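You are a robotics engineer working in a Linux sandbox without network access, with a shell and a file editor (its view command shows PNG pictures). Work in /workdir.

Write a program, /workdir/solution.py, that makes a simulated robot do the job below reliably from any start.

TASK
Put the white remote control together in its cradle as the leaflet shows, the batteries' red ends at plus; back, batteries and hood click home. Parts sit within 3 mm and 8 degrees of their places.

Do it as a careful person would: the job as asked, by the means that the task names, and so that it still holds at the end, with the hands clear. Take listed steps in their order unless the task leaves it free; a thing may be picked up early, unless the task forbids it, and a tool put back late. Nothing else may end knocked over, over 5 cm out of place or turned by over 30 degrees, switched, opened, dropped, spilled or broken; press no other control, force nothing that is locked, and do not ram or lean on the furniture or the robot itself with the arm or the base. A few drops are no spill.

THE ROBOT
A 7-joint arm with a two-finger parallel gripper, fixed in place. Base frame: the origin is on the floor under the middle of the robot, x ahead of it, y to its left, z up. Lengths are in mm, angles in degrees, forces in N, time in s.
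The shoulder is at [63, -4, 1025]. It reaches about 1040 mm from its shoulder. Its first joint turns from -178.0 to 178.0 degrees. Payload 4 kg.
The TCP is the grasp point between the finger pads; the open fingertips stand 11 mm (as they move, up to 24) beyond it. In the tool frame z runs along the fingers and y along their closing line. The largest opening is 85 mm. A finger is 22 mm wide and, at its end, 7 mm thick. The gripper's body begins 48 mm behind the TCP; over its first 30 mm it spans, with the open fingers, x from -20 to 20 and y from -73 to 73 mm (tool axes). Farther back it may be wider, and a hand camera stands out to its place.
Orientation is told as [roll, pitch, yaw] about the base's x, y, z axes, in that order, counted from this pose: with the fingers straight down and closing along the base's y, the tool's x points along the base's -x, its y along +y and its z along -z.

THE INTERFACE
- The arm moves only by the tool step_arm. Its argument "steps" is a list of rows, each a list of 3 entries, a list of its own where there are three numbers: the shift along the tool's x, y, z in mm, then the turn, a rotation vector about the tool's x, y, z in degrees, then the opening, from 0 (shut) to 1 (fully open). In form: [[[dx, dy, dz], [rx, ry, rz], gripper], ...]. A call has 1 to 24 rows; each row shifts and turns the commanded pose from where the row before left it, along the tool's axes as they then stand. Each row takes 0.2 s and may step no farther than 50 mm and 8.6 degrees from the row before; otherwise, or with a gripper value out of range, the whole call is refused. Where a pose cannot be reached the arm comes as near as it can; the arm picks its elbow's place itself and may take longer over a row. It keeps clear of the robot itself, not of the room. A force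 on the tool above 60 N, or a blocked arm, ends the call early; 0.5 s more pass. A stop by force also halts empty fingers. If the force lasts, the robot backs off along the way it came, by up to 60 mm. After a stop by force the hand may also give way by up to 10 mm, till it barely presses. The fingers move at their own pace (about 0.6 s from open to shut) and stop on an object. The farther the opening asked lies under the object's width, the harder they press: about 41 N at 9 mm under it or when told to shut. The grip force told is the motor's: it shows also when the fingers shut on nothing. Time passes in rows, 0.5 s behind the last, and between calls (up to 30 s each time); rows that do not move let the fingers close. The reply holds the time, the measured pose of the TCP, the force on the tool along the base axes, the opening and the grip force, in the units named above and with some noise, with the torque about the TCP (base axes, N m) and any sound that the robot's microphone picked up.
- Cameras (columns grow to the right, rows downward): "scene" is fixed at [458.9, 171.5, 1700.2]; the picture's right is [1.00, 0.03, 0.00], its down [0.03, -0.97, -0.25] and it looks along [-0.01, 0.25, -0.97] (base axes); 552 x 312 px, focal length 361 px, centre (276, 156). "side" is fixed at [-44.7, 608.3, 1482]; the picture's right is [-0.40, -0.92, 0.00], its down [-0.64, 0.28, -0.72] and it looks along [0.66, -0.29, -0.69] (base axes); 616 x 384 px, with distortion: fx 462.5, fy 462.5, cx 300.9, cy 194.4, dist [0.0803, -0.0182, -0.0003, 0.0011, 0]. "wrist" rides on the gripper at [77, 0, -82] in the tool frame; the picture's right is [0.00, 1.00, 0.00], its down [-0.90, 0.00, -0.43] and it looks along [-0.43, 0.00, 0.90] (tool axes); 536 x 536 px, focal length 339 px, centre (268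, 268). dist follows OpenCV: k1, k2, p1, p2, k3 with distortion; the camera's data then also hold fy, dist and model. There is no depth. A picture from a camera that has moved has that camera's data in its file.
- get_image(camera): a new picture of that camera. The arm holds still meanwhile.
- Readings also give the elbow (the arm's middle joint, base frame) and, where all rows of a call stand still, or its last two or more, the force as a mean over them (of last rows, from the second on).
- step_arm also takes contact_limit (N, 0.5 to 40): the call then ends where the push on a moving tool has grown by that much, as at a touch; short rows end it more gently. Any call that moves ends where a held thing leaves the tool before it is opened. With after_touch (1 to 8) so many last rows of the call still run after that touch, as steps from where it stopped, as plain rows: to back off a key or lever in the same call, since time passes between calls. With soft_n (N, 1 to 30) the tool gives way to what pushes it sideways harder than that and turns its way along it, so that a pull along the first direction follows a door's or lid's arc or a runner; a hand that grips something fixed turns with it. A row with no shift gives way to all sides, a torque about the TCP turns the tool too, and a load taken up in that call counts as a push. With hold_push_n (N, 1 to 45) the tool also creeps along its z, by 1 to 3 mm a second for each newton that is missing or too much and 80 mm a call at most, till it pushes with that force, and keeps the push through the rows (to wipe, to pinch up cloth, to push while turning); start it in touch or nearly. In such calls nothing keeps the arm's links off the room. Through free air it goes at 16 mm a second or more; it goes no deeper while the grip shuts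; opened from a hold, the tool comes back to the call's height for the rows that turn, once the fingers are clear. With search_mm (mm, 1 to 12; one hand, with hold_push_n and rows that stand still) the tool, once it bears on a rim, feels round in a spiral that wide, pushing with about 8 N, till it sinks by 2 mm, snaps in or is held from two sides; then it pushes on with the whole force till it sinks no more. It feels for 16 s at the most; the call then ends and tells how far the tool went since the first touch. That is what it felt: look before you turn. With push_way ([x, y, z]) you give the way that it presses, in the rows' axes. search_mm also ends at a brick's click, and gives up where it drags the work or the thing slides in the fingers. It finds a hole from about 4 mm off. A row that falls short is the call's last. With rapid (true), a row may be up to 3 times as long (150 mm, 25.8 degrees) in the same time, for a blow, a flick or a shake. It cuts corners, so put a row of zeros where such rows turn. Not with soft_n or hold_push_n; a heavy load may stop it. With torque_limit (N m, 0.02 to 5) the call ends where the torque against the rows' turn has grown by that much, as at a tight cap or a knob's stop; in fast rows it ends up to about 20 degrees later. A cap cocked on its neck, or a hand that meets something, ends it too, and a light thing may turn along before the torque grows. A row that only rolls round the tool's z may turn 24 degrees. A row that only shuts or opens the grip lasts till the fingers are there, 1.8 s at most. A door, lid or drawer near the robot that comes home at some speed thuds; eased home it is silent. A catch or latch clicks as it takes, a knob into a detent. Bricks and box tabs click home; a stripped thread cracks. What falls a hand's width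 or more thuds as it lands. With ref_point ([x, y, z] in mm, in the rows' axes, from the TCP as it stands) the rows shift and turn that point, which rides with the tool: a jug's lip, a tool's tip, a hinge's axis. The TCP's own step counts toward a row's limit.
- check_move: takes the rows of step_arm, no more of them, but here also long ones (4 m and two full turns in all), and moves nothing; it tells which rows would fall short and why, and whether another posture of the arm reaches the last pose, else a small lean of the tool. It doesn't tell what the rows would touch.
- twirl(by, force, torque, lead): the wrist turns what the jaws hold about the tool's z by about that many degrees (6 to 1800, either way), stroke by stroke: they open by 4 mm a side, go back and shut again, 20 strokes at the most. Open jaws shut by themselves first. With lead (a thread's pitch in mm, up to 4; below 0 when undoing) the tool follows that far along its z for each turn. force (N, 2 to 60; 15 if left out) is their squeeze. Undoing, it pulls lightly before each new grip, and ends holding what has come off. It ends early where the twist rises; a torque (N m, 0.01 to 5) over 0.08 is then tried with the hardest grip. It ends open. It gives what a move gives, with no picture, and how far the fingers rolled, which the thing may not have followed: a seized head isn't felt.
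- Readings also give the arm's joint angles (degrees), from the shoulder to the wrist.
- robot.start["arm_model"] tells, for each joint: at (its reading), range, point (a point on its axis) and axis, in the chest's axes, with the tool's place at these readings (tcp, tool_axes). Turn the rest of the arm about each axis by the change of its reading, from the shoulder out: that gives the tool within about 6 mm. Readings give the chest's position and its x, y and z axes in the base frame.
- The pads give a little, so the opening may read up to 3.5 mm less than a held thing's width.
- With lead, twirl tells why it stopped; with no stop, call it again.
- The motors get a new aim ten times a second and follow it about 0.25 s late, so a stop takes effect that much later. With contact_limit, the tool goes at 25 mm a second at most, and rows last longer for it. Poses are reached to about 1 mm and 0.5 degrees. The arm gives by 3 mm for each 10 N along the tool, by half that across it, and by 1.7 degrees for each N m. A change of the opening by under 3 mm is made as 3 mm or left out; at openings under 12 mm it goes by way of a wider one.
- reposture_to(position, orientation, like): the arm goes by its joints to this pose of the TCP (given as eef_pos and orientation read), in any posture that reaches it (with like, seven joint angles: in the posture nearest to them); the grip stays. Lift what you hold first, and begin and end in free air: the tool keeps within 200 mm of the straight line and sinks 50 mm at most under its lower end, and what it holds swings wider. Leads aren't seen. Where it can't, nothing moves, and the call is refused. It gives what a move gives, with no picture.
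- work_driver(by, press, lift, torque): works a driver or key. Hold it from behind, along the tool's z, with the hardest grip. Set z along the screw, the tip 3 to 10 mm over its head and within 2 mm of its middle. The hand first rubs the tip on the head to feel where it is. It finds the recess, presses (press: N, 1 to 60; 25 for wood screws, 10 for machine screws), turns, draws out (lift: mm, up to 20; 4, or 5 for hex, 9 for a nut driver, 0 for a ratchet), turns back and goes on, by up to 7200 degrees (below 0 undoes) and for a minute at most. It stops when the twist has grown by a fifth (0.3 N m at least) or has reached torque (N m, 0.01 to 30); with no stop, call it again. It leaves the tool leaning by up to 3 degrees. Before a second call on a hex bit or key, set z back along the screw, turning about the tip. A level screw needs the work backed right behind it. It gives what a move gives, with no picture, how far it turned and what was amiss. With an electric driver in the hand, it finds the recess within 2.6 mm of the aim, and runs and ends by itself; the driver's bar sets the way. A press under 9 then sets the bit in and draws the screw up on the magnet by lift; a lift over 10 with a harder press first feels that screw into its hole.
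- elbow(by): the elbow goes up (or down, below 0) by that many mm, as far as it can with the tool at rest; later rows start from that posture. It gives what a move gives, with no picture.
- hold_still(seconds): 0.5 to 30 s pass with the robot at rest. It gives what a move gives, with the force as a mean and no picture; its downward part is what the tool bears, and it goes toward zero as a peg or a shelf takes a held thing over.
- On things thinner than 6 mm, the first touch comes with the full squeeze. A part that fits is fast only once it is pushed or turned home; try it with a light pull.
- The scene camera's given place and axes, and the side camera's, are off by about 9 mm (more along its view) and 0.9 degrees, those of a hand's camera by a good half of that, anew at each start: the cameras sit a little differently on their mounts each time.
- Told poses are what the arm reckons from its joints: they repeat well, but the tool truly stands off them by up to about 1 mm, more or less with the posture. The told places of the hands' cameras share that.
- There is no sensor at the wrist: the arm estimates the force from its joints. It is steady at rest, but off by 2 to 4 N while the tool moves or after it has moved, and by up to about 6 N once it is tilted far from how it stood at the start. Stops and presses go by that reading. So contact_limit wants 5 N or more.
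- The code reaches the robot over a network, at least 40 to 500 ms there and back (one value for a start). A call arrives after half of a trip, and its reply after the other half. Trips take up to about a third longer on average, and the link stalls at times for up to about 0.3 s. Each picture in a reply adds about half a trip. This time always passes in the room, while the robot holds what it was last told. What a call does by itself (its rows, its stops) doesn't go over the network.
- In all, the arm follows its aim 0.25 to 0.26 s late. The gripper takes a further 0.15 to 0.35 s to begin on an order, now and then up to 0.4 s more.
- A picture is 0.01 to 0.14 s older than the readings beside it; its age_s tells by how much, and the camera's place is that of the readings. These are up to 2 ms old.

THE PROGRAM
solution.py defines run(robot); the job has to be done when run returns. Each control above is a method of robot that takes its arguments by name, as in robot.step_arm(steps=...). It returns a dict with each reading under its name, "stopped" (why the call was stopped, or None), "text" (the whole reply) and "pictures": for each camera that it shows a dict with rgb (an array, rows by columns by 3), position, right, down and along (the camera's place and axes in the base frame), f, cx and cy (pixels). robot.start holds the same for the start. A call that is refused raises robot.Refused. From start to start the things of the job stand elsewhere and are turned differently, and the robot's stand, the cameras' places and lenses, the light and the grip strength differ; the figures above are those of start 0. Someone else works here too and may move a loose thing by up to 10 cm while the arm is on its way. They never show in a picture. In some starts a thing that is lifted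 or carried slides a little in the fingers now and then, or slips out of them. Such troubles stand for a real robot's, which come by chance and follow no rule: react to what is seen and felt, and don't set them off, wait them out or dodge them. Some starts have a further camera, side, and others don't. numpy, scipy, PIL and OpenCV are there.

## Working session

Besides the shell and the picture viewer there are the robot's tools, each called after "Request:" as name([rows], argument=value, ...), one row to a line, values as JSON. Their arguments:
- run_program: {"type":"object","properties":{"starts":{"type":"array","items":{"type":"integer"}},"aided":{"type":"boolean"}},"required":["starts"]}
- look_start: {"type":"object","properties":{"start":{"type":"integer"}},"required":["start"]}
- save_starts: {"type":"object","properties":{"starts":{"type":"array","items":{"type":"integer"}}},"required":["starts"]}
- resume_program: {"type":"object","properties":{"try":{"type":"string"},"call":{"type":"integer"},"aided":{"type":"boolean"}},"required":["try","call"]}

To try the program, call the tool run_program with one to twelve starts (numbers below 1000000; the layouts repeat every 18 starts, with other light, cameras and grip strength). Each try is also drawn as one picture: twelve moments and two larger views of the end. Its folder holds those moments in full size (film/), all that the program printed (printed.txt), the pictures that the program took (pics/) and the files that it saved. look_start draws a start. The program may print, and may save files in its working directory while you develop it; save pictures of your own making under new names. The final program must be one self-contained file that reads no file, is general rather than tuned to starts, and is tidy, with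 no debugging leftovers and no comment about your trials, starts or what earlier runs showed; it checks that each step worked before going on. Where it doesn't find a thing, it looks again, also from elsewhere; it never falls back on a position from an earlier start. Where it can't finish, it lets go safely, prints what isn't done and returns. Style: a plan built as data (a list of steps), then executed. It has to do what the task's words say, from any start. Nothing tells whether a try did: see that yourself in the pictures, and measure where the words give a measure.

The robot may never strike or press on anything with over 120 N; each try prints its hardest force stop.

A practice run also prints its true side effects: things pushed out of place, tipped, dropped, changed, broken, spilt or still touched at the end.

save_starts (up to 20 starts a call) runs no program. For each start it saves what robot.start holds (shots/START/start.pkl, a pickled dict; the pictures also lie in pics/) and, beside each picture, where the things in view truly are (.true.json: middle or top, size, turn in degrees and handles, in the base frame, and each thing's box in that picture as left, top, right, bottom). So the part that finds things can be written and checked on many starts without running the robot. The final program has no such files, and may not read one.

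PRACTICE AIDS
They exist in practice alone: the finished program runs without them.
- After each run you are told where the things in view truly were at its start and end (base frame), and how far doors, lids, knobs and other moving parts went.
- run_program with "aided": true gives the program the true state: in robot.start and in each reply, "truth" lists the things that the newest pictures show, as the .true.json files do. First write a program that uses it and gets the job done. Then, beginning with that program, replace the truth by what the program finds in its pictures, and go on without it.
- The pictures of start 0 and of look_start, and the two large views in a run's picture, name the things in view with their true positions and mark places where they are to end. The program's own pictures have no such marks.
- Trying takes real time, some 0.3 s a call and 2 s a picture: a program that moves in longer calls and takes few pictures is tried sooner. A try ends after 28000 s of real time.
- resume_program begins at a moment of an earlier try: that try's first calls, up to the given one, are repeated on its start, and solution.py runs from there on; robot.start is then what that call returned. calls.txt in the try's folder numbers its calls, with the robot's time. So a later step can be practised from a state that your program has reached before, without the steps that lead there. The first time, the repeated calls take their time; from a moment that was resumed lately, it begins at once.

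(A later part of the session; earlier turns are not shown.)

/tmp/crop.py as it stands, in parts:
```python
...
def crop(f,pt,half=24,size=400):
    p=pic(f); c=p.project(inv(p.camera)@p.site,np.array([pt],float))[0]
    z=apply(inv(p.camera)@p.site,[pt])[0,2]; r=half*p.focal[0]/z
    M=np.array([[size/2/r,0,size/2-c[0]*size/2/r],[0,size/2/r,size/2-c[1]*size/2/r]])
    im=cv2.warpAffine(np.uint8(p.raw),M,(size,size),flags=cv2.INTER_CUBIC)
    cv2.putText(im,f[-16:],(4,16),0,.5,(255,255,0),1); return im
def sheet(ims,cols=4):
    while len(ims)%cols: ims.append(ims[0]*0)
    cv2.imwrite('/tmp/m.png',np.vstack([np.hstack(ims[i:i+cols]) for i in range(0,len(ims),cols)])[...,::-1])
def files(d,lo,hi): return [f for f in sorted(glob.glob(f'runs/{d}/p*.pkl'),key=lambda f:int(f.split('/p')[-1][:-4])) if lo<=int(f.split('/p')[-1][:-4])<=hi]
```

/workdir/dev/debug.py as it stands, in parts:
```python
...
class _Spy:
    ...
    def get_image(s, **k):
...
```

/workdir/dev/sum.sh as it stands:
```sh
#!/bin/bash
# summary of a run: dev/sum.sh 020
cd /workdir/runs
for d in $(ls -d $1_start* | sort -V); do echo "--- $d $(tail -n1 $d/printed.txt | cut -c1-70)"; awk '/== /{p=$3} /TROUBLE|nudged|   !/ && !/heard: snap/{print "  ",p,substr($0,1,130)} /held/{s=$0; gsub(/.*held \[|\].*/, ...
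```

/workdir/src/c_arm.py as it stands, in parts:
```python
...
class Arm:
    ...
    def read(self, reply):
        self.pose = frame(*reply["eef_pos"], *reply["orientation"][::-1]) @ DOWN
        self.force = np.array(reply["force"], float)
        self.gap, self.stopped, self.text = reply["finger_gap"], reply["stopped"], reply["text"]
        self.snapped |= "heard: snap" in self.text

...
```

```bash
cd /workdir && dev/sum.sh 040; awk '/== circuit/,0' runs/040_start2016/log.txt | cut -c1-170 | head -120
```

```text
--- 040_start2002 The remote control is put together.
--- 040_start2011 The remote control is put together.
   rocker [90|91]    ! stopped in row 2: the held thing left the tool; the commanded pose is now the measured one [-1.8, 0.3, 1.4]
   rocker [90|91] TROUBLE the part slipped out of the fingers
--- 040_start2012 The remote control is put together.
--- 040_start2013 The remote control is put together.
   rocker [87|105]    ! stopped in row 2: the held thing left the tool; the commanded pose is now the measured one [0.1, 0.2, 0.6]
   rocker [87|105] TROUBLE the part slipped out of the fingers
   window [231|279] TROUBLE the fingers did not close on it
   back [349|432]    ! stopped in row 9: the held thing left the tool; the commanded pose is now the measured one [-0.5, -1.1, 0.9]
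   back [349|432] TROUBLE the part slipped out of the fingers
--- 040_start2014 The remote control is put together.
--- 040_start2015 The remote control is put together.
   rocker [79|79] held [-0.15  0.06 -0.43  0.   -1.64 -0.01] q0.88 q0.85 q0.90
--- 040_start2016 Stopped: it does not sit in its place. Not done: circuit board, window
   circuit [180|223] TROUBLE the fingers did not close on it
   circuit [259|330] TROUBLE the fingers met something on their way down
   circuit [290|371] TROUBLE the fingers met something on their way down
   circuit [369|480] TROUBLE the fingers met something on their way down
   circuit [523|695] nudged [ 0.3 -0.8  3.6] [25.71 -0.28 46.78 -0.12  0.    0.1 ]
   circuit [538|721] nudged [-1.2 -1.3  3.9] [26.14  0.29 46.98 -0.02  0.1   0.1 ]
   circuit [564|755]    ! stopped in row 5: the held thing left the tool; the commanded pose is now the measured one [-1.2, -1.9, 0.0]
   circuit [564|755] TROUBLE the part slipped out of the fingers
   circuit [650|879] nudged [-0.3 -1.3  2.8] [25.5  -0.06 45.18 -0.02 -0.1  -0.1 ]
   circuit [666|906] nudged [-0.1 -2.   2.5] [25.57  0.01 45.28 -0.12 -0.1   0.1 ]
   circuit [690|937]    ! stopped in row 1: the held thing left the tool; the commanded pose is now the measured one [-0.2, 0.3, -0.7]
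   circuit [690|937] TROUBLE the part slipped out of the fingers
   circuit [710|970] nudged [-0.4 -1.9  3.4] [25.92  0.22 45.28  1.18  0.2   0.  ]
   circuit [726|996] nudged [-0.5 -1.2  3.5] [25.85  1.   45.08  0.78 -0.1   0.  ]
   circuit [749|1023] TROUBLE the part slipped out of the fingers
   circuit [769|1055] nudged [-0.5 -0.7  2.9] [25.57 -0.42 45.28 -0.42 -0.1   0.2 ]
   circuit [785|1082] nudged [-1.5 -0.8  3.7] [25.92  0.5  45.28 -1.52  0.    0.1 ]
   circuit [820|1124]    ! stopped in row 7: the held thing left the tool; the commanded pose is now the measured one [0.7, -1.0, 0.3]
   circuit [820|1124] TROUBLE the part slipped out of the fingers
--- 040_start3004 The remote control is put together.
--- 040_start3019 The remote control is put together.
   rocker [96|99] held [ 0.94  0.02 -0.57  0.    0.72 -0.02] q0.76 q0.08 q0.79
   back [286|297]    ! stopped in row 5: the held thing left the tool; the commanded pose is now the measured one [-0.2, -0.3, -0.2]
   back [286|297] TROUBLE the part slipped out of the fingers
--- 040_start3021 The remote control is put together.
   back [274|315]    ! stopped in row 5: the held thing left the tool; the commanded pose is now the measured one [0.6, 0.2, 1.4]
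   back [274|315] TROUBLE the part slipped out of the fingers
--- 040_start3023 The remote control is put together.
--- 040_start3030 The remote control is put together.
   rocker [78|91] held [-0.3  -0.1  -0.26 -0.   -1.93 -0.02] q0.92 q0.92 q0.92
[152|188] == circuit board
[156|193] follow [-0.09 -0.11  0.01  0.01] 1.00
[160|197] cand 0.69@[-183.    4.   17.   -0.] 0.51@[-183.    4.   17.  180.] 0.42@[-222.    4.   17.   -0.]
[168|206] seen [-185.2     4.7    13.7     0.03   -0.05   -0.12] q0.98 s0.98 
[168|206] take [30.   -0.   -3.55  0.    4.   -0.  ] 0.00 3.90 True
[180|223] grip [-0.64  2.06  5.93 -0.14  0.05  0.23] 31.90
[180|223] TROUBLE the fingers did not close on it
[187|232] cand 0.45@[-182.  -34.    9. -180.] 0.45@[-185.  -35.    5. -178.] 0.34@[-178.  -34.    9.   -0.]
[198|245] seen [-184.51  -34.56    6.08 -179.02    1.02    1.89] q0.80 s0.31 
[210|260] seen [-184.51  -34.53    6.06 -179.02    0.85    1.77] q0.80 s0.33 
[222|276] seen [-144.44  -34.08    5.96 -179.06    0.71    2.14] q0.42 s0.36 
[227|284] cand
[231|289] cand 0.46@[-182.  -35.   11.    0.] 0.44@[-186.  -35.   12. -180.] 0.37@[-190.  -35.    2. -179.]
[242|302] seen [-144.45  -33.99    5.99 -179.06    0.83    1.1 ] q0.42 s0.36 
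[254|317] seen [-224.23  -35.44    5.25    0.94   -0.99   -2.46] q0.40 s0.33 
[254|317] take [27.5   0.   -3.73  0.    2.    0.  ] 0.85 3.90 True
[259|330] TROUBLE the fingers met something on their way down
[266|339] cand 0.45@[-185.  -35.    6. -179.] 0.32@[-173.  -34.   19.   -0.] 0.32@[-145.  -34.    2. -179.]
[277|352] seen [-184.45  -34.61    5.99 -179.03    0.86    2.11] q0.80 s0.31 
[286|365] seen [-184.21  -34.74    6.21    0.91   -0.62   -1.98] q1.00 s0.79 
[286|365] take [30.   -0.   -3.55 -0.    4.   -0.  ] 0.00 3.90 True
[290|371] TROUBLE the fingers met something on their way down
[297|380] cand 0.46@[-186.  -35.    3. -179.] 0.46@[-184.  -35.    5. -178.] 0.33@[-174.  -35.   16.   -0.]
[308|395] seen [-184.58  -34.79    5.9  -179.01    0.92    1.47] q0.80 s0.35 
[320|411] seen [-184.49  -34.7     5.94 -179.01    1.02    2.1 ] q0.80 s0.31 
[332|427] seen [-144.41  -33.97    6.12 -179.07    0.67    2.03] q0.42 s0.36 
[337|434] cand
[341|439] cand 0.45@[-183.  -35.   15.    0.] 0.44@[-186.  -35.   10. -179.] 0.37@[-190.  -35.   12. -180.]
[352|452] seen [-144.29  -34.09    5.81 -179.06    0.59    1.69] q0.42 s0.37 
[364|467] seen [-224.16  -35.45    4.9     0.97   -0.74   -3.05] q0.41 s0.33 
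[364|467] take [30.   -0.   -3.73  0.    2.   -0.  ] 4.00 3.90 True
[369|480] TROUBLE the fingers met something on their way down
[376|489] cand 0.46@[-185.  -34.    4. -179.] 0.41@[-187.  -35.    2. -180.] 0.34@[-176.  -34.   13.    1.]
[387|502] seen [-184.68  -34.67    5.8  -179.05    0.95    1.54] q0.80 s0.33 
[399|517] seen [-184.59  -34.68    5.82 -179.06    0.93    1.07] q0.80 s0.32 
[411|533] seen [-144.47  -33.99    6.3  -179.04    0.8     1.9 ] q0.42 s0.36 
[416|540] cand
[420|545] cand 0.45@[-182.  -35.   15.    1.] 0.43@[-186.  -35.   10. -179.] 0.37@[-190.  -35.    4. -180.]
[431|558] seen [-224.26  -35.48    4.7     0.96   -0.77   -1.71] q0.40 s0.33 
[443|573] seen [-144.37  -34.07    5.49 -179.08    0.4     1.56] q0.42 s0.36 
[443|573] take [ 0.   -0.   -3.55  0.    4.   -0.  ] 7.00 3.90 False
[454|594] grip [-0.1   0.05  0.71  0.03 -0.25 -0.14] 38.90
[457|596] held [0.1  0.13 0.08 0.08 0.28 0.13] q0.69 q0.69 q0.45
[481|630] seen [-185.19    5.67   15.61    0.18   -3.67    0.09] q0.80 s0.37 
[481|630] take [30.   -0.   -3.55 -0.    4.   -0.  ] 0.00 3.90 True
[487|640] grip [-0.21  0.02  0.3   0.19 -0.03 -0.09] 38.90
[490|643] held [-0.36  0.06 -0.15  0.12 -0.01  0.06] q0.73 q0.47 q0.47
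[493|648] held [ 0.03  0.05  0.12 -0.01  0.03  0.07] q0.73 q0.47 q0.47
[506|663] held [ 0.04 -0.05 -0.17 -0.05  0.3   0.03] q0.74 q0.47 q0.46
[506|663] over [ 0.06 -0.15  8.17 -0.06 -3.75  0.06]
[507|666] down True [-0.61  0.04  5.83  0.05 -3.45 -0.04]
[517|680] seen [25.96  0.03 23.06 -0.11  1.69  0.38] q0.80 s0.31 
[523|695] nudged [ 0.3 -0.8  3.6] [25.71 -0.28 46.78 -0.12  0.    0.1 ]
[532|706] seen [25.32 -0.64 23.14  0.16  1.75  0.27] q0.80 s0.31 
[538|721] nudged [-1.2 -1.3  3.9] [26.14  0.29 46.98 -0.02  0.1   0.1 ]
[547|732] seen [26.38 -0.77 23.28  0.36  1.65  0.14] q0.78 s0.31 
[547|732] take [-42.51   0.    -3.53   0.    -2.     0.  ] 14.81 3.70 False
[558|749] grip [-0.23 -0.09  0.21  0.02  0.05 -0.04] 38.90
[561|751] held [ 0.07  0.08 -0.03  0.    0.13 -0.07] q0.77 q0.77 q0.77
[564|755]    ! stopped in row 5: the held thing left the tool; the commanded pose is now the measured one [-1.2, -1.9, 0.0]
[564|755] TROUBLE the part slipped out of the fingers
[570|762] cand 0.40@[-24.   0.  22. 180.] 0.37@[-14.   0.  22.  -0.] 0.37@[-11.   0.  24.  -0.]
[578|772] seen [ -21.42   -0.07   22.49 -179.76    2.84   -0.21] q0.98 s0.68 
[578|772] take [-42.51  -0.    -3.43   0.    -4.    -0.  ] 14.75 3.78 False
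[584|784] grip [ 0.12 -0.03  0.41  0.22  0.16 -0.09] 38.90
[587|787] held [-0.15  0.38 -0.14  0.13 -0.06  0.11] q0.87 q0.87 q0.87
[612|824] seen [-184.33    4.79   15.88    0.25    3.57    0.26] q1.00 s0.81 
[612|824] take [30.   -0.   -3.55  0.    4.    0.  ] 0.00 3.90 True
[619|833] grip [-0.22 -0.08  0.39  0.11 -0.07 -0.08] 38.90
[622|836] held [-0.22  0.17 -0.25  0.18 -0.05  0.02] q0.98 q0.61 q0.47
[625|841] held [-0.07 -0.01 -0.   -0.05 -0.13  0.01] q0.92 q0.54 q0.47
[633|850] held [ 0.1  -0.03 -0.12  0.    0.26  0.  ] q0.98 q0.53 q0.48
[633|850] over [ 0.12 -0.18  7.91  0.02 -3.84  0.02]
[634|853] down True [-0.31  0.67  4.02  0.02 -3.44  0.02]
[644|865] seen [25.71 -0.21 22.45 -0.02 -0.64 -2.3 ] q1.00 s0.77 
[650|879] nudged [-0.3 -1.3  2.8] [25.5  -0.06 45.18 -0.02 -0.1  -0.1 ]
[659|890] seen [25.64 -0.95 22.64 -0.15 -0.62 -2.24] q1.00 s0.76 
[666|906] nudged [-0.1 -2.   2.5] [25.57  0.01 45.28 -0.12 -0.1   0.1 ]
[675|917] seen [25.61 -0.81 22.42 -0.1  -0.71 -2.34] q1.00 s0.77 
[675|917] take [42.54 -0.12 -0.86 -0.    2.    0.  ] 31.68 1.03 False
[690|937]    ! stopped in row 1: the held thing left the tool; the commanded pose is now the measured one [-0.2, 0.3, -0.7]
[690|937] TROUBLE the part slipped out of the fingers
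[696|945] cand 0.51@[25. -1. 22. -1.] 0.37@[ 18.  -1.  22. 179.] 0.36@[35. -1. 20. -2.]
[704|956] seen [25.24 -0.55 22.44 -1.41 -0.66 -2.17] q0.98 s0.77 
[710|970] nudged [-0.4 -1.9  3.4] [25.92  0.22 45.28  1.18  0.2   0.  ]
[719|980] seen [25.52 -0.97 22.39 -0.69 -0.71 -2.08] q0.99 s0.77 
[726|996] nudged [-0.5 -1.2  3.5] [25.85  1.   45.08  0.78 -0.1   0.  ]
[735|1007] seen [25.64 -0.82 22.33 -0.67 -0.71 -1.73] q0.99 s0.77 
[735|1007] take [40.03 -0.08 -0.99 -0.    2.    0.  ] 26.25 1.16 True
[743|1018] grip [ 0.11  0.24  0.07  0.11  0.01 -0.07] 37.50
[746|1020] held [-0.34  0.21  0.03  0.06  0.03  0.06] q0.97 q0.51 q0.59
[749|1023] TROUBLE the part slipped out of the fingers
[755|1032] cand 0.50@[26. -1. 24. -0.] 0.38@[ 22.  -1.  23. 180.] 0.38@[35. -1. 20.  0.]
[763|1041] seen [26.26  0.08 22.31  0.72 -0.79 -2.21] q1.00 s0.77 
[769|1055] nudged [-0.5 -0.7  2.9] [25.57 -0.42 45.28 -0.42 -0.1   0.2 ]
[778|1066] seen [25.63 -0.56 22.45  1.52 -0.82 -2.32] q0.99 s0.77 
[785|1082] nudged [-1.5 -0.8  3.7] [25.92  0.5  45.28 -1.52  0.    0.1 ]
[794|1092] seen [25.7  -0.31 22.36  1.51 -0.95 -2.28] q0.98 s0.78 
[794|1092] take [40.04 -0.11 -1.08 -0.    2.    0.  ] 25.39 1.26 True
[802|1104] grip [-0.18  0.34  0.17 -0.05  0.05 -0.11] 37.50
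[805|1106] held [-0.31 -0.08  0.18  0.26  0.42  0.03] q0.97 q0.56 q0.50
[808|1109] held [-0.05 -0.01  0.04 -0.02 -0.11  0.05] q0.95 q0.58 q0.50
[813|1114] held [ 0.17 -0.02 -0.12  0.01  0.44  0.02] q1.00 q0.60 q0.50
[819|1121] held [0.01 0.04 0.04 0.02 0.08 0.01] q1.00 q0.79 q0.50
[819|1121] over [-0.24 -0.23  8.23  0.07 -3.92 -0.22]
[820|1124]    ! stopped in row 7: the held thing left the tool; the commanded pose is now the measured one [0.7, -1.0, 0.3]
[820|1124] TROUBLE the part slipped out of the fingers
[824|1130] cpu 40.86
```

View /workdir/runs/040_start2016/film.png

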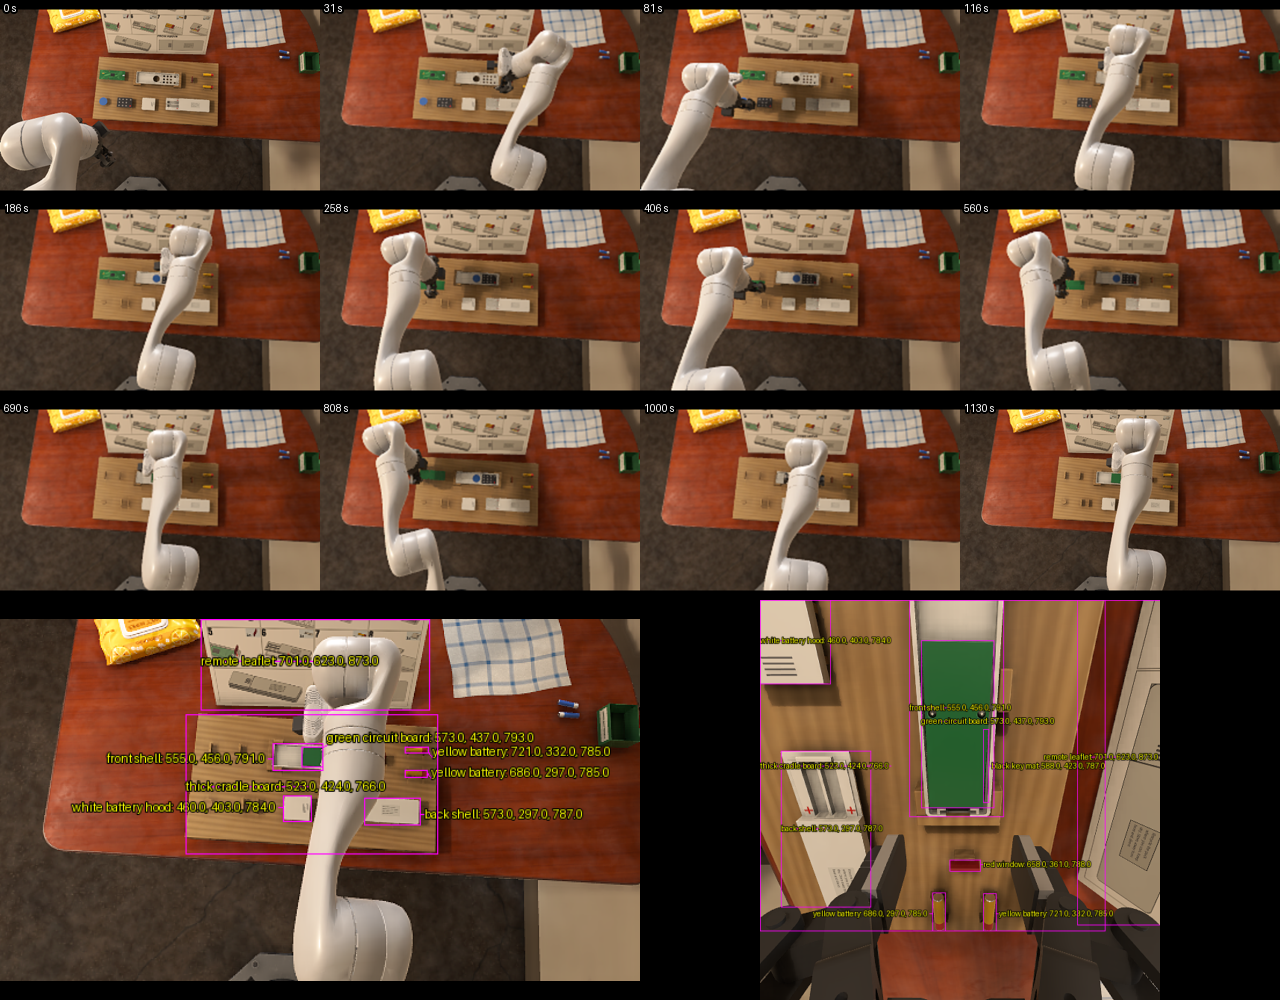

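```bash
cd /workdir && sed -n 285,372p src/e_job.py; cat /tmp/crop.py; cat dev/debug.py
```

```text
                    if distance < 200:
                        return
        raise Lost("the shell is not seen in its cradle any more")

    def touch(self, spot, height, by):
        """Feels down with shut fingers from this height; gives the height of what they meet."""
        self.arm.opening = 0
        tool = self.site @ frame(*spot, height + tip_length(0)) @ DOWN
        self.arm.travel(raised(tool, 8), self.site[2, 3] + 70)
        self.arm.land(tool, [(0, 0, 0)], 0.4)
        if not self.arm.lower(by + 6) and not self.arm.snapped:
            raise Trouble("the fingers felt nothing where they should")
        return self.height(self.arm.pose) - tip_length(0)

    # ------------------------------------------------------------ finding a part

    def fitted(self, part, pose):
        """Whether this is where such a part has been fitted already."""
        place = self.on_site(pose)[:2]
        return any(done.part is part and norm((place - done.seat[:2]) / [25, 6]) < 1 for done in self.done)

    def guesses(self, step, expected):
        """Poses where the part may be, each with the way along which it may be far off."""
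        if expected is not None:
            yield expected, np.array([0, 0, 1])
        given = []
        for spot in SURVEYS:
            overview, found = self.survey(spot), []
            for form in step.part.forms:
                places = self.site @ spread(span(270, 3), span(144, 3) + BOARD_MIDDLE[1], form.rest)
                turns = spread(0, 0, 0, step.seat[3] + span(form.symmetry / 2, 6))
                found += search(form.shape, [overview], places, turns, (2, 2, 3, 3 * bool(form.symmetry)))
            found = [(score, pose) for score, pose in found if not self.fitted(step.part, pose)]
            found.sort(key=lambda entry: -entry[0])
            note("cand", *[f"{s:.2f}@{np.round(numbers(inv(self.site) @ p)[:4])}" for s, p in found[:3]])
            limit = len(given) + 3
            for score, pose in found:
                tries = sum(norm((pose - other)[:2, 3]) < 25 for other in given)
                if score > 0.5 * found[0][0] and tries < 2 and len(given) < limit:
                    given.append(pose)
                    yield pose, (pose - overview.camera)[:3, 3]

    def inspect(self, part, guess, way):
        """Looks at the guess closely, from two sides."""
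        x, y, z, yaw = self.on_site(guess)[:4]
        yaws = (0, -90) if abs(yaw + 90) < 45 else (-90, 0)
        pictures = [self.look((x, y, z), turn, 0, max(140, part.length)) for turn in yaws]
        places = np.concatenate([frame(*way * (height - z) / way[2]) @ guess @ spread(span(9, 3), span(9, 3))
                                 for height in np.arange(4 - BOARD_THICKNESS, 44, 3)])
        return max((recognise(form, pictures, guess, places) for form in part.forms), key=lambda seen: seen.merit)

    def credible(self, step, seen):
        """Whether the sighting is good enough, and neither of a fitted part nor of what lies under the seat."""
        offset = self.on_site(seen.pose)[:3] - step.seat[:3]
        if self.fitted(step.part, seen.pose) or norm(offset[:2]) < 4 and offset[2] < -5:
            return False
        return seen.quality > 0.55 and seen.merit > step.part.merit

    def locate(self, step, expected):
        """The first sighting of the part that is clear or as expected, or else the best of the fair ones."""
        fair = []
        for guess, way in self.guesses(step, expected):
            try:
                seen = self.inspect(step.part, guess, way)
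            except OutOfReach:
                continue
            note("seen", numbers(inv(self.site) @ seen.pose), f"q{seen.quality:.2f} s{seen.merit / (seen.quality + 1e-6):.2f}", "" if seen.form is step.part else "flat")
            if self.credible(step, seen):
                as_expected = guess is expected and norm((seen.pose - guess)[:3, 3]) < 12
                if as_expected or seen.quality > 0.75 and seen.merit > 0.3:
                    return seen
                fair.append(seen)
        if not fair:
            raise Lost("it was not found")
        return max(fair, key=lambda seen: seen.quality)

    # ------------------------------------------------------------ taking and holding

    def clearance(self, points):
        """How far the points stay above the fixtures and the fitted parts."""
        x, y, z = apply(inv(self.site), points).T
        x0, x1, y0, y1, top = np.array(FIXTURES + [step.fills for step in self.done]).T[..., None]
        return np.where((x0 < x) & (x < x1) & (y0 < y) & (y < y1), z - top, z + BOARD_THICKNESS).min()

    def rate(self, cost, tool, pose, width, depth, usual):
        """The grasp, lifted as far as the fingers need room; it costs more for that, and the more
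        its fingers come down where they have failed before. None if it is no good."""
        points = apply(tool, swept(width))
import sys
exec(open('dev/replay.py').read().split("if __name__")[0])
def crop(f,pt,half=24,size=400):
    p=pic(f); c=p.project(inv(p.camera)@p.site,np.array([pt],float))[0]
    z=apply(inv(p.camera)@p.site,[pt])[0,2]; r=half*p.focal[0]/z
    M=np.array([[size/2/r,0,size/2-c[0]*size/2/r],[0,size/2/r,size/2-c[1]*size/2/r]])
    im=cv2.warpAffine(np.uint8(p.raw),M,(size,size),flags=cv2.INTER_CUBIC)
    cv2.putText(im,f[-16:],(4,16),0,.5,(255,255,0),1); return im
def sheet(ims,cols=4):
    while len(ims)%cols: ims.append(ims[0]*0)
    cv2.imwrite('/tmp/m.png',np.vstack([np.hstack(ims[i:i+cols]) for i in range(0,len(ims),cols)])[...,::-1])
def files(d,lo,hi): return [f for f in sorted(glob.glob(f'runs/{d}/p*.pkl'),key=lambda f:int(f.split('/p')[-1][:-4])) if lo<=int(f.split('/p')[-1][:-4])<=hi]

# ---- development hooks
import pickle as _pk, time as _tm
np.set_printoptions(suppress=True, linewidth=200, precision=2)
_LOG = open('log.txt', 'w')
_J = {}
def note(*a):
    print(f"[{_J.get('n',0)}|{_J.get('t',0):.0f}]", *[f'{x:.2f}' if isinstance(x, float) else x for x in a], file=_LOG, flush=True)
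_init, _run = Job.__init__, run
def _init2(self, robot):
    _init(self, robot); _J['job'] = self
Job.__init__ = _init2
class _Spy:
    def __init__(s, r): s._r = r; s.start = r.start; s.Refused = r.Refused
    def step_arm(s, **k):
        _J['n'] = _J.get('n', 0) + 1
        r = s._r.step_arm(**k); _J['t'] = r['time']
        x = [l[:110] for l in r['text'].splitlines() if not l.startswith(('time','eef','orient','force:','torque:','finger_gap','grip_force','joint','elbow','chest','mean force')) and 'as much as was asked' not in l]
        if x: note('   !', *x, r['force'])
        return r
    def check_move(s, **k):
        _J['n'] = _J.get('n', 0) + 1
        r = s._r.check_move(**k)
        if 'every row' not in r['text']: note('   ! check', r['text'][:130])
        return r
    def get_image(s, **k):
        _J['n'] = _J.get('n', 0) + 1
        r = s._r.get_image(**k); j = _J['job']
        _pk.dump(dict(pictures=r['pictures'], truth=r.get('truth'), gap=j.arm.gap, tool=j.arm.pose, site=j.site, corr=j.correction, mount=j.mount, grasp=j.grasp, step=len(j.done)), open(f"p{_J['n']:03d}.pkl", 'wb'))
        if r.get('truth') and j.site is not None:
            for t in r['truth']:
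                c = apply(inv(j.site), t['centre']); key = (t['name'], c[1] > 0 and 'yellow' in t['name'])
                if abs(c[0]) < 330 and -260 < c[1] < 110 and (key not in _J or norm(_J[key][:3] - c) > 1.5 or abs(_J[key][3] - t['tilt']) > 1.5):
                    _J[key] = np.r_[c, t['tilt']]
                    if len(j.done) or j.correction[0, 3]: note('      T', t['name'], np.round(c, 1), 'yaw', round(t['yaw'] - numbers(j.site)[3], 1), 'tilt', t['tilt'], np.round(np.array(t['foot_top_z']) - j.site[2, 3], 1))
        return r
def run(robot):
    t0 = _tm.process_time()
    if '_STATE' not in globals(): _pk.dump({k: v for k, v in robot.start.items() if k != 'truth'}, open('start.pkl', 'wb'))
    try: _run(_Spy(robot))
    finally: note('cpu', _tm.process_time() - t0)
```

```bash
cd /workdir && cat > /tmp/a.py <<'E'
exec(open('/tmp/crop.py').read())
d='040_start2016'
fs=files(d,160,200); print([f.split('/')[-1] for f in fs])
ims=[crop(f,(-185,-10,10),75,400) for f in fs][:6]
fs=files(d,630,680); print([f.split('/')[-1] for f in fs])
ims+=[crop(f,(15,0,22),34,400) for f in fs][:6]
sheet(ims)
E
python /tmp/a.py; for d in runs/040_*; do awk '/== circuit/,/== window/' $d/log.txt | grep -E "down|seen" | tail -2 | cut -c1-90 | tr '\n' ' '; echo; done
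```

```text
['p160.pkl', 'p164.pkl', 'p168.pkl', 'p187.pkl', 'p192.pkl', 'p198.pkl']
['p633.pkl', 'p640.pkl', 'p644.pkl', 'p655.pkl', 'p659.pkl', 'p671.pkl', 'p675.pkl']
[224|245] down True [ 0.34 -0.11  5.1   0.07 -3.76 -0.07] [234|256] seen [26.23 -0.02 18.06  0.03  0.03 -0.33] q0.93 s0.97  
[205|203] down True [ 0.12  0.31  5.04 -0.02 -4.15  0.03] [215|214] seen [25.75  0.29 17.9  -0.14  0.04 -0.58] q0.96 s0.96  
[205|221] down True [-0.06  0.07  4.49  0.04 -3.78 -0.05] [215|232] seen [25.79 -0.06 17.86  0.14  0.08 -0.06] q0.95 s0.94  
[196|234] down True [ 0.23  0.03  4.68  0.13 -3.94  0.23] [206|246] seen [25.84  0.55 17.9   0.17  0.46 -0.11] q0.95 s0.97  
[207|225] down True [ 0.72  0.23  4.54 -0.19 -3.68  0.02] [217|236] seen [26.54  0.25 17.93 -0.12  0.2   0.07] q0.94 s0.93  
[213|214] down True [-0.22  0.16  4.29 -0.08 -4.07 -0.01] [223|225] seen [26.11  0.19 17.85 -0.04  0.09 -0.84] q0.92 s0.95  
[778|1066] seen [25.63 -0.56 22.45  1.52 -0.82 -2.32] q0.99 s0.77  [794|1092] seen [25.7  -0.31 22.36  1.51 -0.95 -2.28] q0.98 s0.78  
[198|191] down True [ 0.01  0.06  4.63 -0.01 -3.75 -0.08] [208|202] seen [26.04 -0.06 18.02  0.06  0.1  -0.31] q0.94 s0.94  
[203|210] down True [ 0.31  0.29  5.96  0.05 -4.42  0.01] [213|220] seen [25.98  0.37 18.1   0.11  0.29  0.05] q0.95 s0.95  
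[192|216] down True [ 0.22  0.15  4.53  0.13 -3.7  -0.11] [202|228] seen [26.42 -0.15 17.71 -0.08 -0.02 -0.  ] q0.94 s0.96  
[190|183] down True [-0.17  0.43  4.57 -0.   -3.85 -0.14] [200|193] seen [26.34 -0.78 17.99 -0.11  0.11  0.21] q0.95 s0.94  
[216|252] down True [-0.16 -0.24  4.9   0.12 -3.89  0.17] [226|264] seen [25.96 -0.04 17.72  0.17  0.07 -0.33] q0.93 s0.96  
```

View /tmp/m.png

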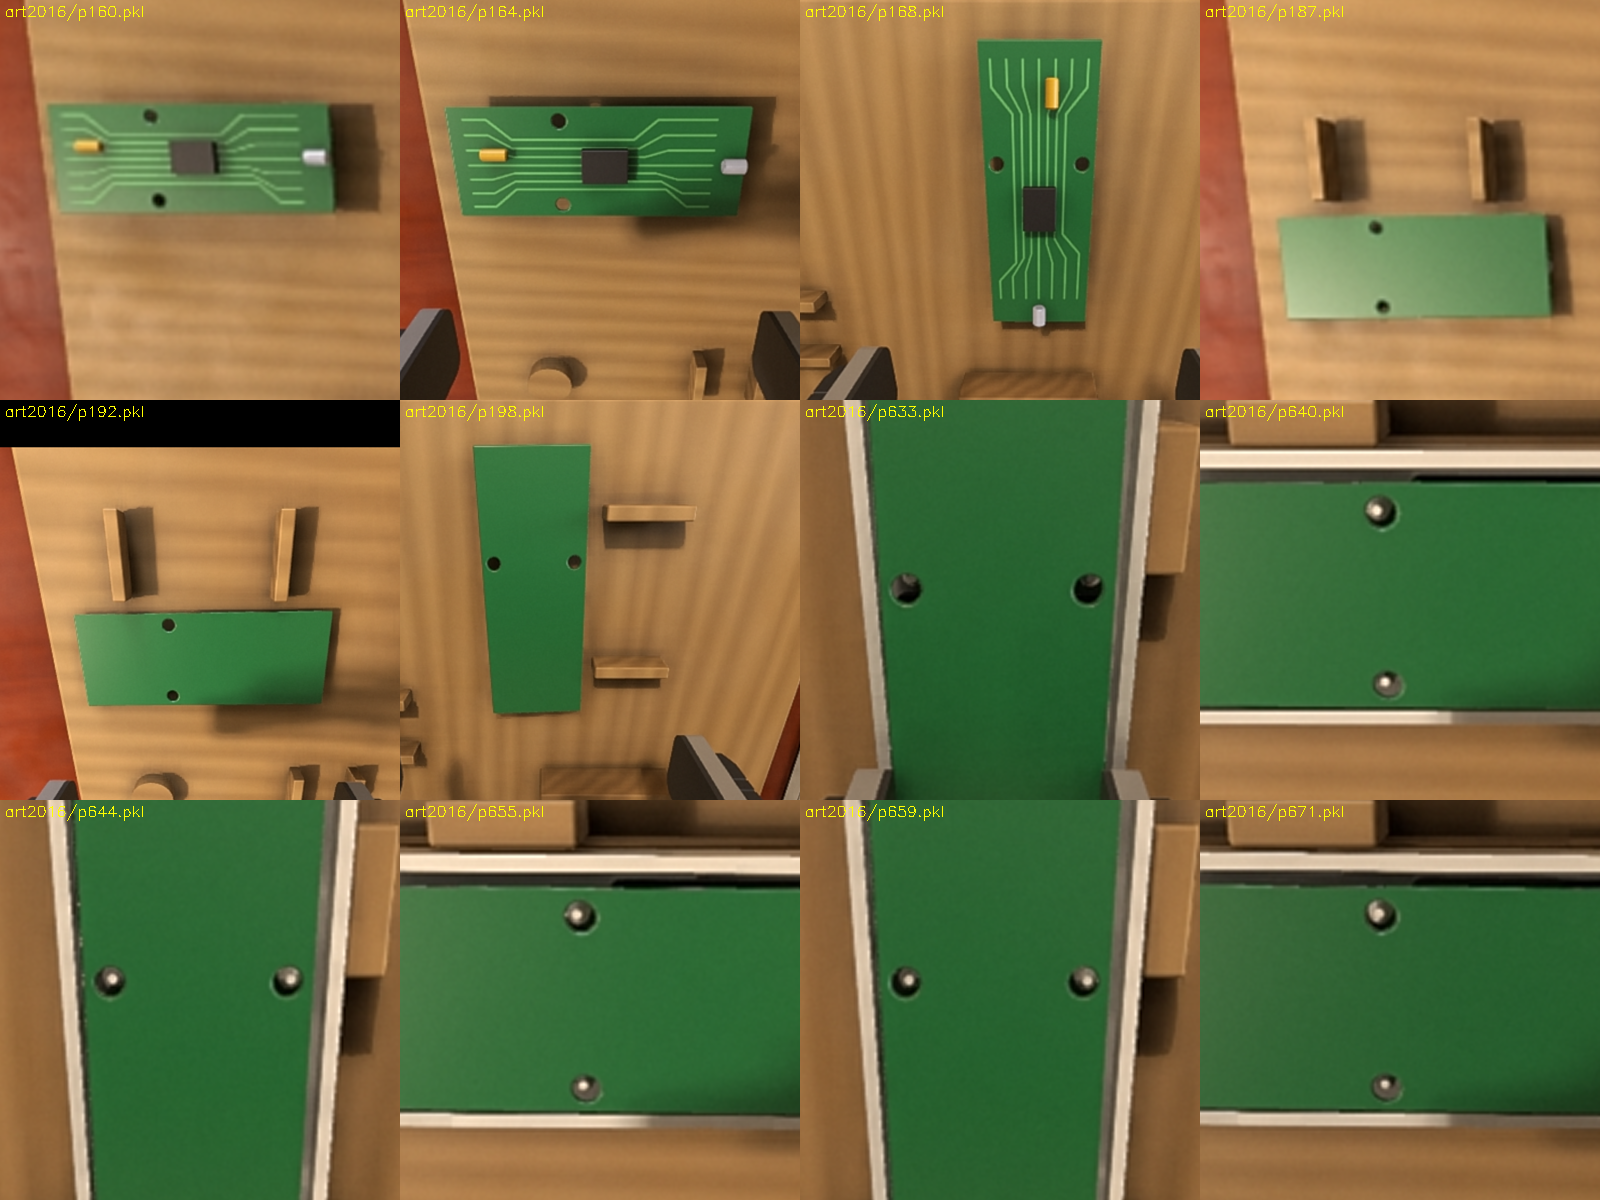

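```bash
cd /workdir && cat src/d_parts.py; sed -n 266,287p src/e_job.py
```

```text
# ---------------------------------------------------------------- the parts
# Each has x along its length and z up, with z = 0 on its top face (the shell: on its floor;
# a battery: on its axis). The fingers close along y.

KEYS = [(x, y) for x in (-21, -7, 7, 23) for y in (-12.5, 0, 12.5) if (x, y) != (23, 0)]
KEY_HOLES = [(x + 47, y) for x, y in KEYS]


def spots(centres, z=0.0):
    return np.array([(x, y, z) for x, y in centres])


def plus_mark(y):
    return [box_edge("ink", -43, -36.9, 0.68, -7.5, 0, "LR", 0.7, 5, y),
            box_edge("ink", -40.65, -39.25, 3, -7.5, 0, "-+", 0.7, 5, y)]


BOARD = Shape([("wood", 1, np.vstack([border(-243, 243, 123, step=30), area(-200, 200, -10, 10, step=50)])),
               ("wood", -1, border(-257, 257, 137, step=30))])
SHELL = Shape([("white", 1, area(-76, -24, -14, 14, step=13)), ("white", 1, area(19, 61, -6, 6, step=14)),
               ("white", 1, border(-84, 84, 22, 5, 10)), ("white", -1, border(-90, 90, 28, 5, 10)),
               ("white", -1, circle(-5, 0, 9)), ("white", -.3, spots(KEY_HOLES))],
              [round_edge("light", KEY_HOLES, 4.05, hole=True),
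               round_edge("light", [(-5, 0)], 13.2, hole=True, count=36),
               box_edge("white", -86, 86, 24, 7, sides="-LR", corner=6, step=5)])
RIM = Shape([("white", 1, border(-85, 85, 23, step=10)), ("white", -1, border(-90, 90, 28, step=10))],
            [box_edge("white", -86, 86, 24, sides="-LR", corner=6, step=2.5),
             *(box_edge("white", -86, 86, 2.5, sides="+", corner=0, step=1, at=y) for y in (-16, 16))])
ROCKER = Shape([("blue", 1, np.vstack([circle(0, 0, 0, count=1), circle(0, 0, 14.5, count=20)])),
                ("blue", -1, circle(0, 0, 18, -1, 20))],
               [round_edge("blue", [(0, 0)], 15.95, wall=2.4, count=48)])
MAT = Shape([("black", 1, np.vstack([border(-28, 28, 17.5), area(-14, 14, -6, 6, step=14)])),
             ("black", -.4, border(-32, 32, 21.5, -1)), ("red", .15, spots([(23, -12.5)])),
             ("dot", .7, spots(KEYS)), ("dot", -.5, area(-14, 14, -12.5, 12.5, step=14))],
            [round_edge("black", KEYS, 2.82, wall=0, hole=True, count=8)])
CIRCUIT = Shape([("green", 1.5, np.vstack([border(-49, 49, 17.5), spots([(-12, 0)])])),
                 ("green", -1.5, border(-54, 54, 22, -1)),
                 ("green", -.4, np.vstack([spots([(-13.7, -15), (-13.7, 15)]), spots([(-36, 5), (49, 0)], 3)]))],
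                [box_edge("green", -51.2, 51.1, 19.4, wall=1.4, corner=2),
                 round_edge("green", [(-13.7, -15), (-13.7, 15)], 2.5, wall=1.4, hole=True)])
WINDOW = Shape([("red", 1, np.vstack([area(-11, 11, 0, 0, z, 3) for z in (-0.5, -3)])),
                ("red", -2, border(-15.5, 15.5, 6, 0, 4))],
               [box_edge("red", -12.8, 12.8, 1.15, sides="LR", corner=1.5, step=1.5),
                box_edge("red", -12.8, 12.8, 1.15, sides="-+", corner=0.6, step=0.3),
                upright_edge("red", 12.8, 1.15, 6)])
PANE = Shape([("red", 1, area(-11, 11, -4.5, 4.5, step=3)), ("red", -2, border(-16, 16, 9, -1, 4))],
             [box_edge("red", -12.8, 12.8, 5.75, wall=1.8, corner=1.5, step=1.5)])
BACK = Shape([("white", 2, area(-28, 84, -22, 22, step=16)), ("white", 1, border(-84, -40, 22, -9.2)),
              ("white", -2, border(-90, 90, 29, -6, 9)),
              ("white", -.25, spots([(-40, -16.2), (-40, 17)], -7.5))],
             [box_edge("white", -32.8, 86.2, 24.1, sides="+LR", corner=6, step=4),
              box_edge("white", -86.1, -32.8, 24.2, -9.2, sides="-LR", corner=6, step=4),
              *plus_mark(-16.15), *plus_mark(17.05)])
BATTERY = Shape([("yellow", 1, area(-19, 9, -3, 3, 2, 3)), ("red", .5, area(13.5, 18.5, -2.5, 2.5, 2, 2.5)),
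                 ("yellow", -2, border(-25, 14, 7.5, 0, 5))],
                [rod_flanks("yellow", -19, 9, 4.85), rod_flanks("red", 13, 19, 5),
                 rod_band("red", 11.2, 5.25, -1), rod_band("yellow", -20.9, 5.25, -1), rod_band("red", 20.5, 5.25, 1)])
HOOD = Shape([("white", 3, area(-23, 24, -22, 22, step=8)), ("white", -3, border(-31, 31, 29, -3)),
              ("ink", -1, area(-20, 6, -8, 8, step=4)), ("ink", .3, area(12, 21, -8, 8, step=3))],
             [box_edge("white", -25.65, 25.7, 24, corner=6),
              *(box_edge("ink", x - 0.57, x + 0.57, 9.5, wall=0, sides="-+", corner=1.5)
                for x in (12.05, 15.05, 18.05, 21.05))])

                self.find_site()
                return self.calibrate()
            except Trouble as trouble:
                if not chances:
                    raise
                print(f"{trouble}; looking again")

    def follow_shell(self):
        """Keeps the site with the shell, which has some play in its cradle; looks for it if it has been moved."""
        closed = [step for step in self.done if step.part.shape is BACK]
        shape, height = (BACK, closed[0].seat[2]) if closed else (RIM, RIM_HEIGHT)
        for yaw, distance, within in ((-90, 170, 0), (0, 170, 0), (-90, 350, 120), (-90, 170, 9), (0, 170, 9)):
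            picture, pose = self.look((0, 0, height), yaw, 0, distance), raised(self.site, height)
            places, turns = pose @ spread(span(within, 3), span(within, 3)), spread(0, 0, 0, span(within / 4, 3))
            for _, start in search(shape, [picture], places, turns, (2, 2, 0, 2), 1) if within else [(1, pose)]:
                pose, quality = measure(shape, [picture], start, (1, 1, 0.1, 0.5, 0, 0))
                note("follow", numbers(inv(raised(self.site, height)) @ pose)[:4], quality)
                if quality > (0.8 if distance < 200 else 0.6):
                    self.site = raised(pose, -self.height(pose))
                    if distance < 200:
                        return
        raise Lost("the shell is not seen in its cradle any more")
```

```bash
cd /workdir && sed -n 164,186p runs/040_start2016/calls.txt | cut -c1-260; ls runs/040_start2016 | grep -v '^p[0-9]'; ls runs/040_start2016/film; cat src/c_arm.py
```

```text
164 201.7 s get_image
165 202.2 s check_move
166 205.3 s step_arm
167 206.4 s step_arm
168 206.8 s get_image
169 207.4 s check_move
170 208.9 s step_arm
171 210.1 s step_arm
172 212.8 s step_arm
173 214.0 s step_arm
174 215.2 s step_arm
175 216.4 s step_arm
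176 217.6 s step_arm
177 218.8 s step_arm
178 220.1 s step_arm
179 221.4 s step_arm
180 222.9 s step_arm
181 224.3 s step_arm
182 225.7 s step_arm
183 226.0 s check_move
184 227.6 s step_arm
185 231.0 s step_arm
186 232.3 s step_arm
calls.txt
film
film.png
log.txt
pics
printed.txt
solution.py
start.pkl
00_0s.png
01_31s.png
02_81s.png
03_116s.png
04_186s.png
05_258s.png
06_406s.png
07_560s.png
08_690s.png
09_808s.png
10_1000s.png
11_1130s.png

# ---------------------------------------------------------------- the arm

DOWN = np.diag([-1.0, 1.0, -1.0, 1.0])
OPEN = 85.0
TOUCH = 6.0     # the force that counts as a touch
FIRM = 48.0     # the most with which a part is pressed home
# The front corners of the gripper's body and of its camera, in the tool frame.
BODY = [(x, y, z) for x, half, z in ((-20, 73, -48), (20, 73, -48), (95, 25, -65)) for y in (-half, half)]


def tip_length(gap):
    """How far the fingertips stand beyond the TCP at this opening."""
    return float(np.interp(gap, [0, 10, 20, 32, 39, 48, 60, 72, 85],
                           [23.7, 23.8, 23.6, 22.8, 22.2, 21.0, 18.7, 15.5, 10.9]))


def hand_boxes(gap):
    """Corners, in the tool frame, of boxes that cover the fingers and their links."""
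    inner, tip = gap / 2 - 0.2, tip_length(gap)
    boxes = [[(11.5, inner, inner + 7.5, tip), (11.5, inner, inner + 9, tip - 38)],
             [(8, inner + 6, inner + 12, tip - 8), (14, inner + 6, inner + 22, tip - 44)],
             [(15, inner + 6, inner + 32, tip - 42), (20, 0, 80, -58)]]
    return [np.array([(front * x, side * y, z) for x, *ys, z in box for y in ys for front in (-1, 1)])
            for box in boxes for side in (-1, 1)]


def swept(width):
    """Points, in the tool frame, that the fingers sweep as they shut on a thing this wide."""
    sole = area(-11.5, 11.5, width / 2 + 0.5, width / 2 + 11, tip_length(width), 2.4)
    finger = np.vstack([sole] + [sole[np.abs(sole[:, 0]) > 11] - [0, 0, up] for up in range(4, 30, 4)])
    return np.vstack([finger, finger * [1, -1, 1]])


def lowest_tip(tool, gap):
    """The height of the fingertips' lowest corner."""
    return apply(tool, [(x, y, tip_length(gap)) for x in (-11, 11) for y in (-gap / 2, gap / 2)])[:, 2].min()


class Arm:
    """Moves the tool to poses; keeps the commanded pose, to which the rows add, as `aim`."""

    def __init__(self, robot):
        self.robot, self.snapped = robot, False
        self.read(robot.start)
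        self.aim, self.opening = self.pose.copy(), min(self.gap, OPEN)
        model = robot.start["arm_model"]
        joints = np.array(model["point"])
        self.shoulder = np.add(robot.start["chest position"], [*joints[0, :2], joints[1, 2]])
        self.reach = norm(joints[3] - joints[1]) + norm(joints[5] - joints[3]) - 10
        self.hand = norm(joints[5] - model["tcp"])

    def read(self, reply):
        self.pose = frame(*reply["eef_pos"], *reply["orientation"][::-1]) @ DOWN
        self.force = np.array(reply["force"], float)
        self.gap, self.stopped, self.text = reply["finger_gap"], reply["stopped"], reply["text"]
        self.snapped |= "heard: snap" in self.text

    def send(self, rows, **options):
        try:
            self.read(self.robot.step_arm(steps=rows, **options))
        except self.robot.Refused as refusal:
            self.aim = self.pose.copy()
            raise Trouble(f"a move was refused ({refusal})") from refusal
        if "left the tool" in self.text:
            self.aim = self.pose.copy()
            raise Slipped("the part slipped out of the fingers")

    def wrist_turn(self, pose):
        """The last joint's angle from its stop, roughly."""
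        return (numbers(pose @ DOWN)[3] - bearing(pose[:3, 3] - self.shoulder)) % 360

    def reaches(self, pose):
        stretch = norm(apply(pose, [0, 0, -self.hand]) - self.shoulder)
        return 250 < stretch < self.reach and 20 < self.wrist_turn(pose) < 340

    def drawn_in(self, pose):
        """The pose, brought nearer to the shoulder if the arm is too short for it."""
        wrist = apply(pose, [0, 0, -self.hand]) - self.shoulder
        share = np.sqrt(max((self.reach + 4) ** 2 - wrist[2] ** 2, 0)) / norm(wrist[:2])
        return frame(*wrist[:2] * min(share - 1, 0)) @ pose

    def way(self, here, goal, stride, turn):
        """Poses from here to the goal, turning the way that keeps the wrist off its stop."""
        start, end = numbers(here @ DOWN), numbers(goal @ DOWN)
        swing = bearing(goal[:3, 3] - self.shoulder) - bearing(here[:3, 3] - self.shoulder)
        end[3] = start[3] + self.wrist_turn(goal) - self.wrist_turn(here) + (swing + 180) % 360 - 180
        count = int(np.ceil(max(norm((end - start)[:3]) / stride, np.abs(end - start)[3:].sum() / turn, 1)))
        return [self.drawn_in(frame(*(start + (end - start) * k / count)) @ DOWN) for k in range(1, count + 1)]

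    def rows(self, goals, stride, turn):
        """The rows that lead from the aim through the goals, and the pose at which they end."""
        rows, here = [], self.aim
        for goal in goals:
            for pose in self.way(here, goal, stride, turn):
                step, here = inv(here) @ pose, pose
                rows.append([step[:3, 3].tolist(), rotation_vector(step).tolist(), self.opening / OPEN])
        return rows, here

    def can_move(self, *goals):
        return "fall short" not in self.robot.check_move(steps=self.rows(goals, 300, 30)[0][:24])["text"]

    def move(self, *goals, stride=40.0, pressing=False, **options):
        """Goes through the goals in turn; tells whether it got to the last one unstopped."""
        rows, self.aim = self.rows(goals, stride, 8.4)
        for first in range(0, len(rows), 24):
            self.send(rows[first:first + 24], **options)
            if self.stopped:
                break
        if self.stopped and "as much as was asked" in self.stopped:
            self.aim[2, 3] = self.pose[2, 3]
        elif self.stopped or "out of reach" in self.text:
            self.aim = self.pose.copy()
            raise Trouble("the arm did not get there: " + (self.stopped or "out of reach"))
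        elif not pressing and abs(self.force[2]) < TOUCH:
            # The commanded pose drifts from the sum of the rows; in free air the reading tells where it is.
            error = numbers(inv(self.aim) @ self.pose)
            self.aim = self.aim @ frame(*error * [0.3, 0.3, 0.3, 0.1, 0.1, 0.1])
        return not self.stopped

    def travel(self, goal, height, stride=40.0):
        """Rises until the TCP is at this height, crosses over and comes down to the goal.
        Where the straight way would meet the robot's body, it goes round a corner."""
        up, over = (raised(pose, max(0.0, height - pose[2, 3])) for pose in (self.aim, goal))
        x, y, _ = (over - up)[:3, 3]
        for corner in (up, frame(x=x) @ up, frame(y=y) @ up):
            route = [self.aim, up, corner, over, goal]
            route = [pose for last, pose in zip(route, route[1:]) if pose is over or norm(pose - last) > 0.01]
            if self.can_move(*route):
                for pose in route:
                    self.move(pose, stride=stride)
                return
        raise OutOfReach("the arm finds no way there")

    def land(self, goal, probes, within):
        """Comes down on the goal again and again until the probes (tool frame) are that near."""
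        twist = np.eye(4)
        for attempt in range(14):
            self.move(raised(goal, 2.0) @ twist, goal, stride=10)
            miss = apply(self.pose, probes) - apply(goal, probes)
            if np.abs(miss).max() < within + 0.015 * attempt:
                return
            turn = numbers(inv(self.pose) @ goal)[3:]
            twist = frame(0, 0, 0, *np.where(np.abs(turn) > 0.15, 0.9 * np.sign(turn), 0))

    def lower(self, by):
        """Feels its way down by that much at most; tells whether it touched."""
        stopped = not self.move(raised(self.aim, -by), stride=1.2, pressing=True, contact_limit=TOUCH)
        if self.pose[2, 3] - self.aim[2, 3] > 1.6:
            self.move(raised(self.aim, self.pose[2, 3] - self.aim[2, 3]), pressing=True)
            return True
        return stopped

    def push(self):
        """Presses down step by step until a snap is heard or the push is firm, giving way
        to what pushes it aside, and eases off."""
        start, bias = self.aim.copy(), self.force.copy()
        for _ in range(20):
            last = self.snapped or self.force[2] - bias[2] > FIRM
            aside = np.clip(0.15 * (self.force - bias)[:2], -1, 1)
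            self.move(frame(*aside, -2) @ self.aim, pressing=True)
            if last:
                break
        self.move(raised(start, self.pose[2, 3] - start[2, 3]), stride=8, pressing=True)

    def stay(self, rows):
        self.send([[[0, 0, 0], [0, 0, 0], self.opening / OPEN]] * rows)

    def grip(self, opening):
        self.opening = float(np.clip(opening, 0, OPEN))
        self.stay(1)
```

```bash
cd /workdir && cp solution.py /tmp/sol_040.py && cat > solution.py <<'E'
def run(robot):
    print(robot.start["text"])
    r = robot.get_image(camera="wrist")
    for t in r["truth"]:
        if "green" in t["name"]: print(t)
E
ls dev; cat dev/resume*.py | head -40
```

```text
base.py
base2.py
build.sh
cal13.pkl
cal4.pkl
collect.py
debug.py
drop.py
e1.py
e2.py
e3.py
e4.py
e5.py
e6.py
e7.py
mont.py
origins.json
replay.py
resume.py
shift.py
stats.py
story.sh
sum.sh
t.py
vis.py
x1.py
"""python3 dev/resume.py RUN PIC snippet.py [opening] -> solution.py that restores the job as at picture PIC"""
import sys,pickle,os,subprocess,numpy as np
run,pic,snip=sys.argv[1:4]
r=pickle.load(open(f'runs/{run}/p{int(pic):03d}.pkl','rb'))
f=f'runs/{run}/start.pkl'
st=pickle.load(open(f if os.path.exists(f) else f"shots/{int(run.split('start')[1])%18}/start.pkl",'rb'))
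L=lambda x: None if x is None else np.asarray(x).tolist()
state=dict(site=L(r['site']),corr=L(r['corr']),mount=L(r['mount']),grasp=L(r['grasp']),step=r['step'],
  model={k:L(v) for k,v in st['arm_model'].items()},chest=L(st['chest position']),opening=float(sys.argv[4]) if len(sys.argv)>4 else None)
code=f'''
_STATE={state!r}
def _run(robot):
    robot.start=dict(robot.start); robot.start['arm_model']=_STATE['model']; robot.start['chest position']=_STATE['chest']
    job=Job.__new__(Job); _J['job']=job; _J['base']=1
    robot.start['pictures']={{'wrist':dict(right=[1,0,0],down=[0,1,0],along=[0,0,1],position=[0,0,0])}}
    _init(job,robot); arm=job.arm
    job.mounts=[np.array(_STATE['mount'])]*9; job.site=np.array(_STATE['site']); job.correction=np.array(_STATE['corr'])
    job.grasp=None if _STATE['grasp'] is None else np.array(_STATE['grasp']); job.done=PLAN[:_STATE['step']]; step=PLAN[min(_STATE['step'],7)]
    if _STATE['opening'] is not None: arm.opening=_STATE['opening']
'''+''.join('    '+l for l in open(snip))
open('/tmp/tail.py','w').write(code); subprocess.run(['dev/build.sh','dev/debug.py','/tmp/tail.py'])
```

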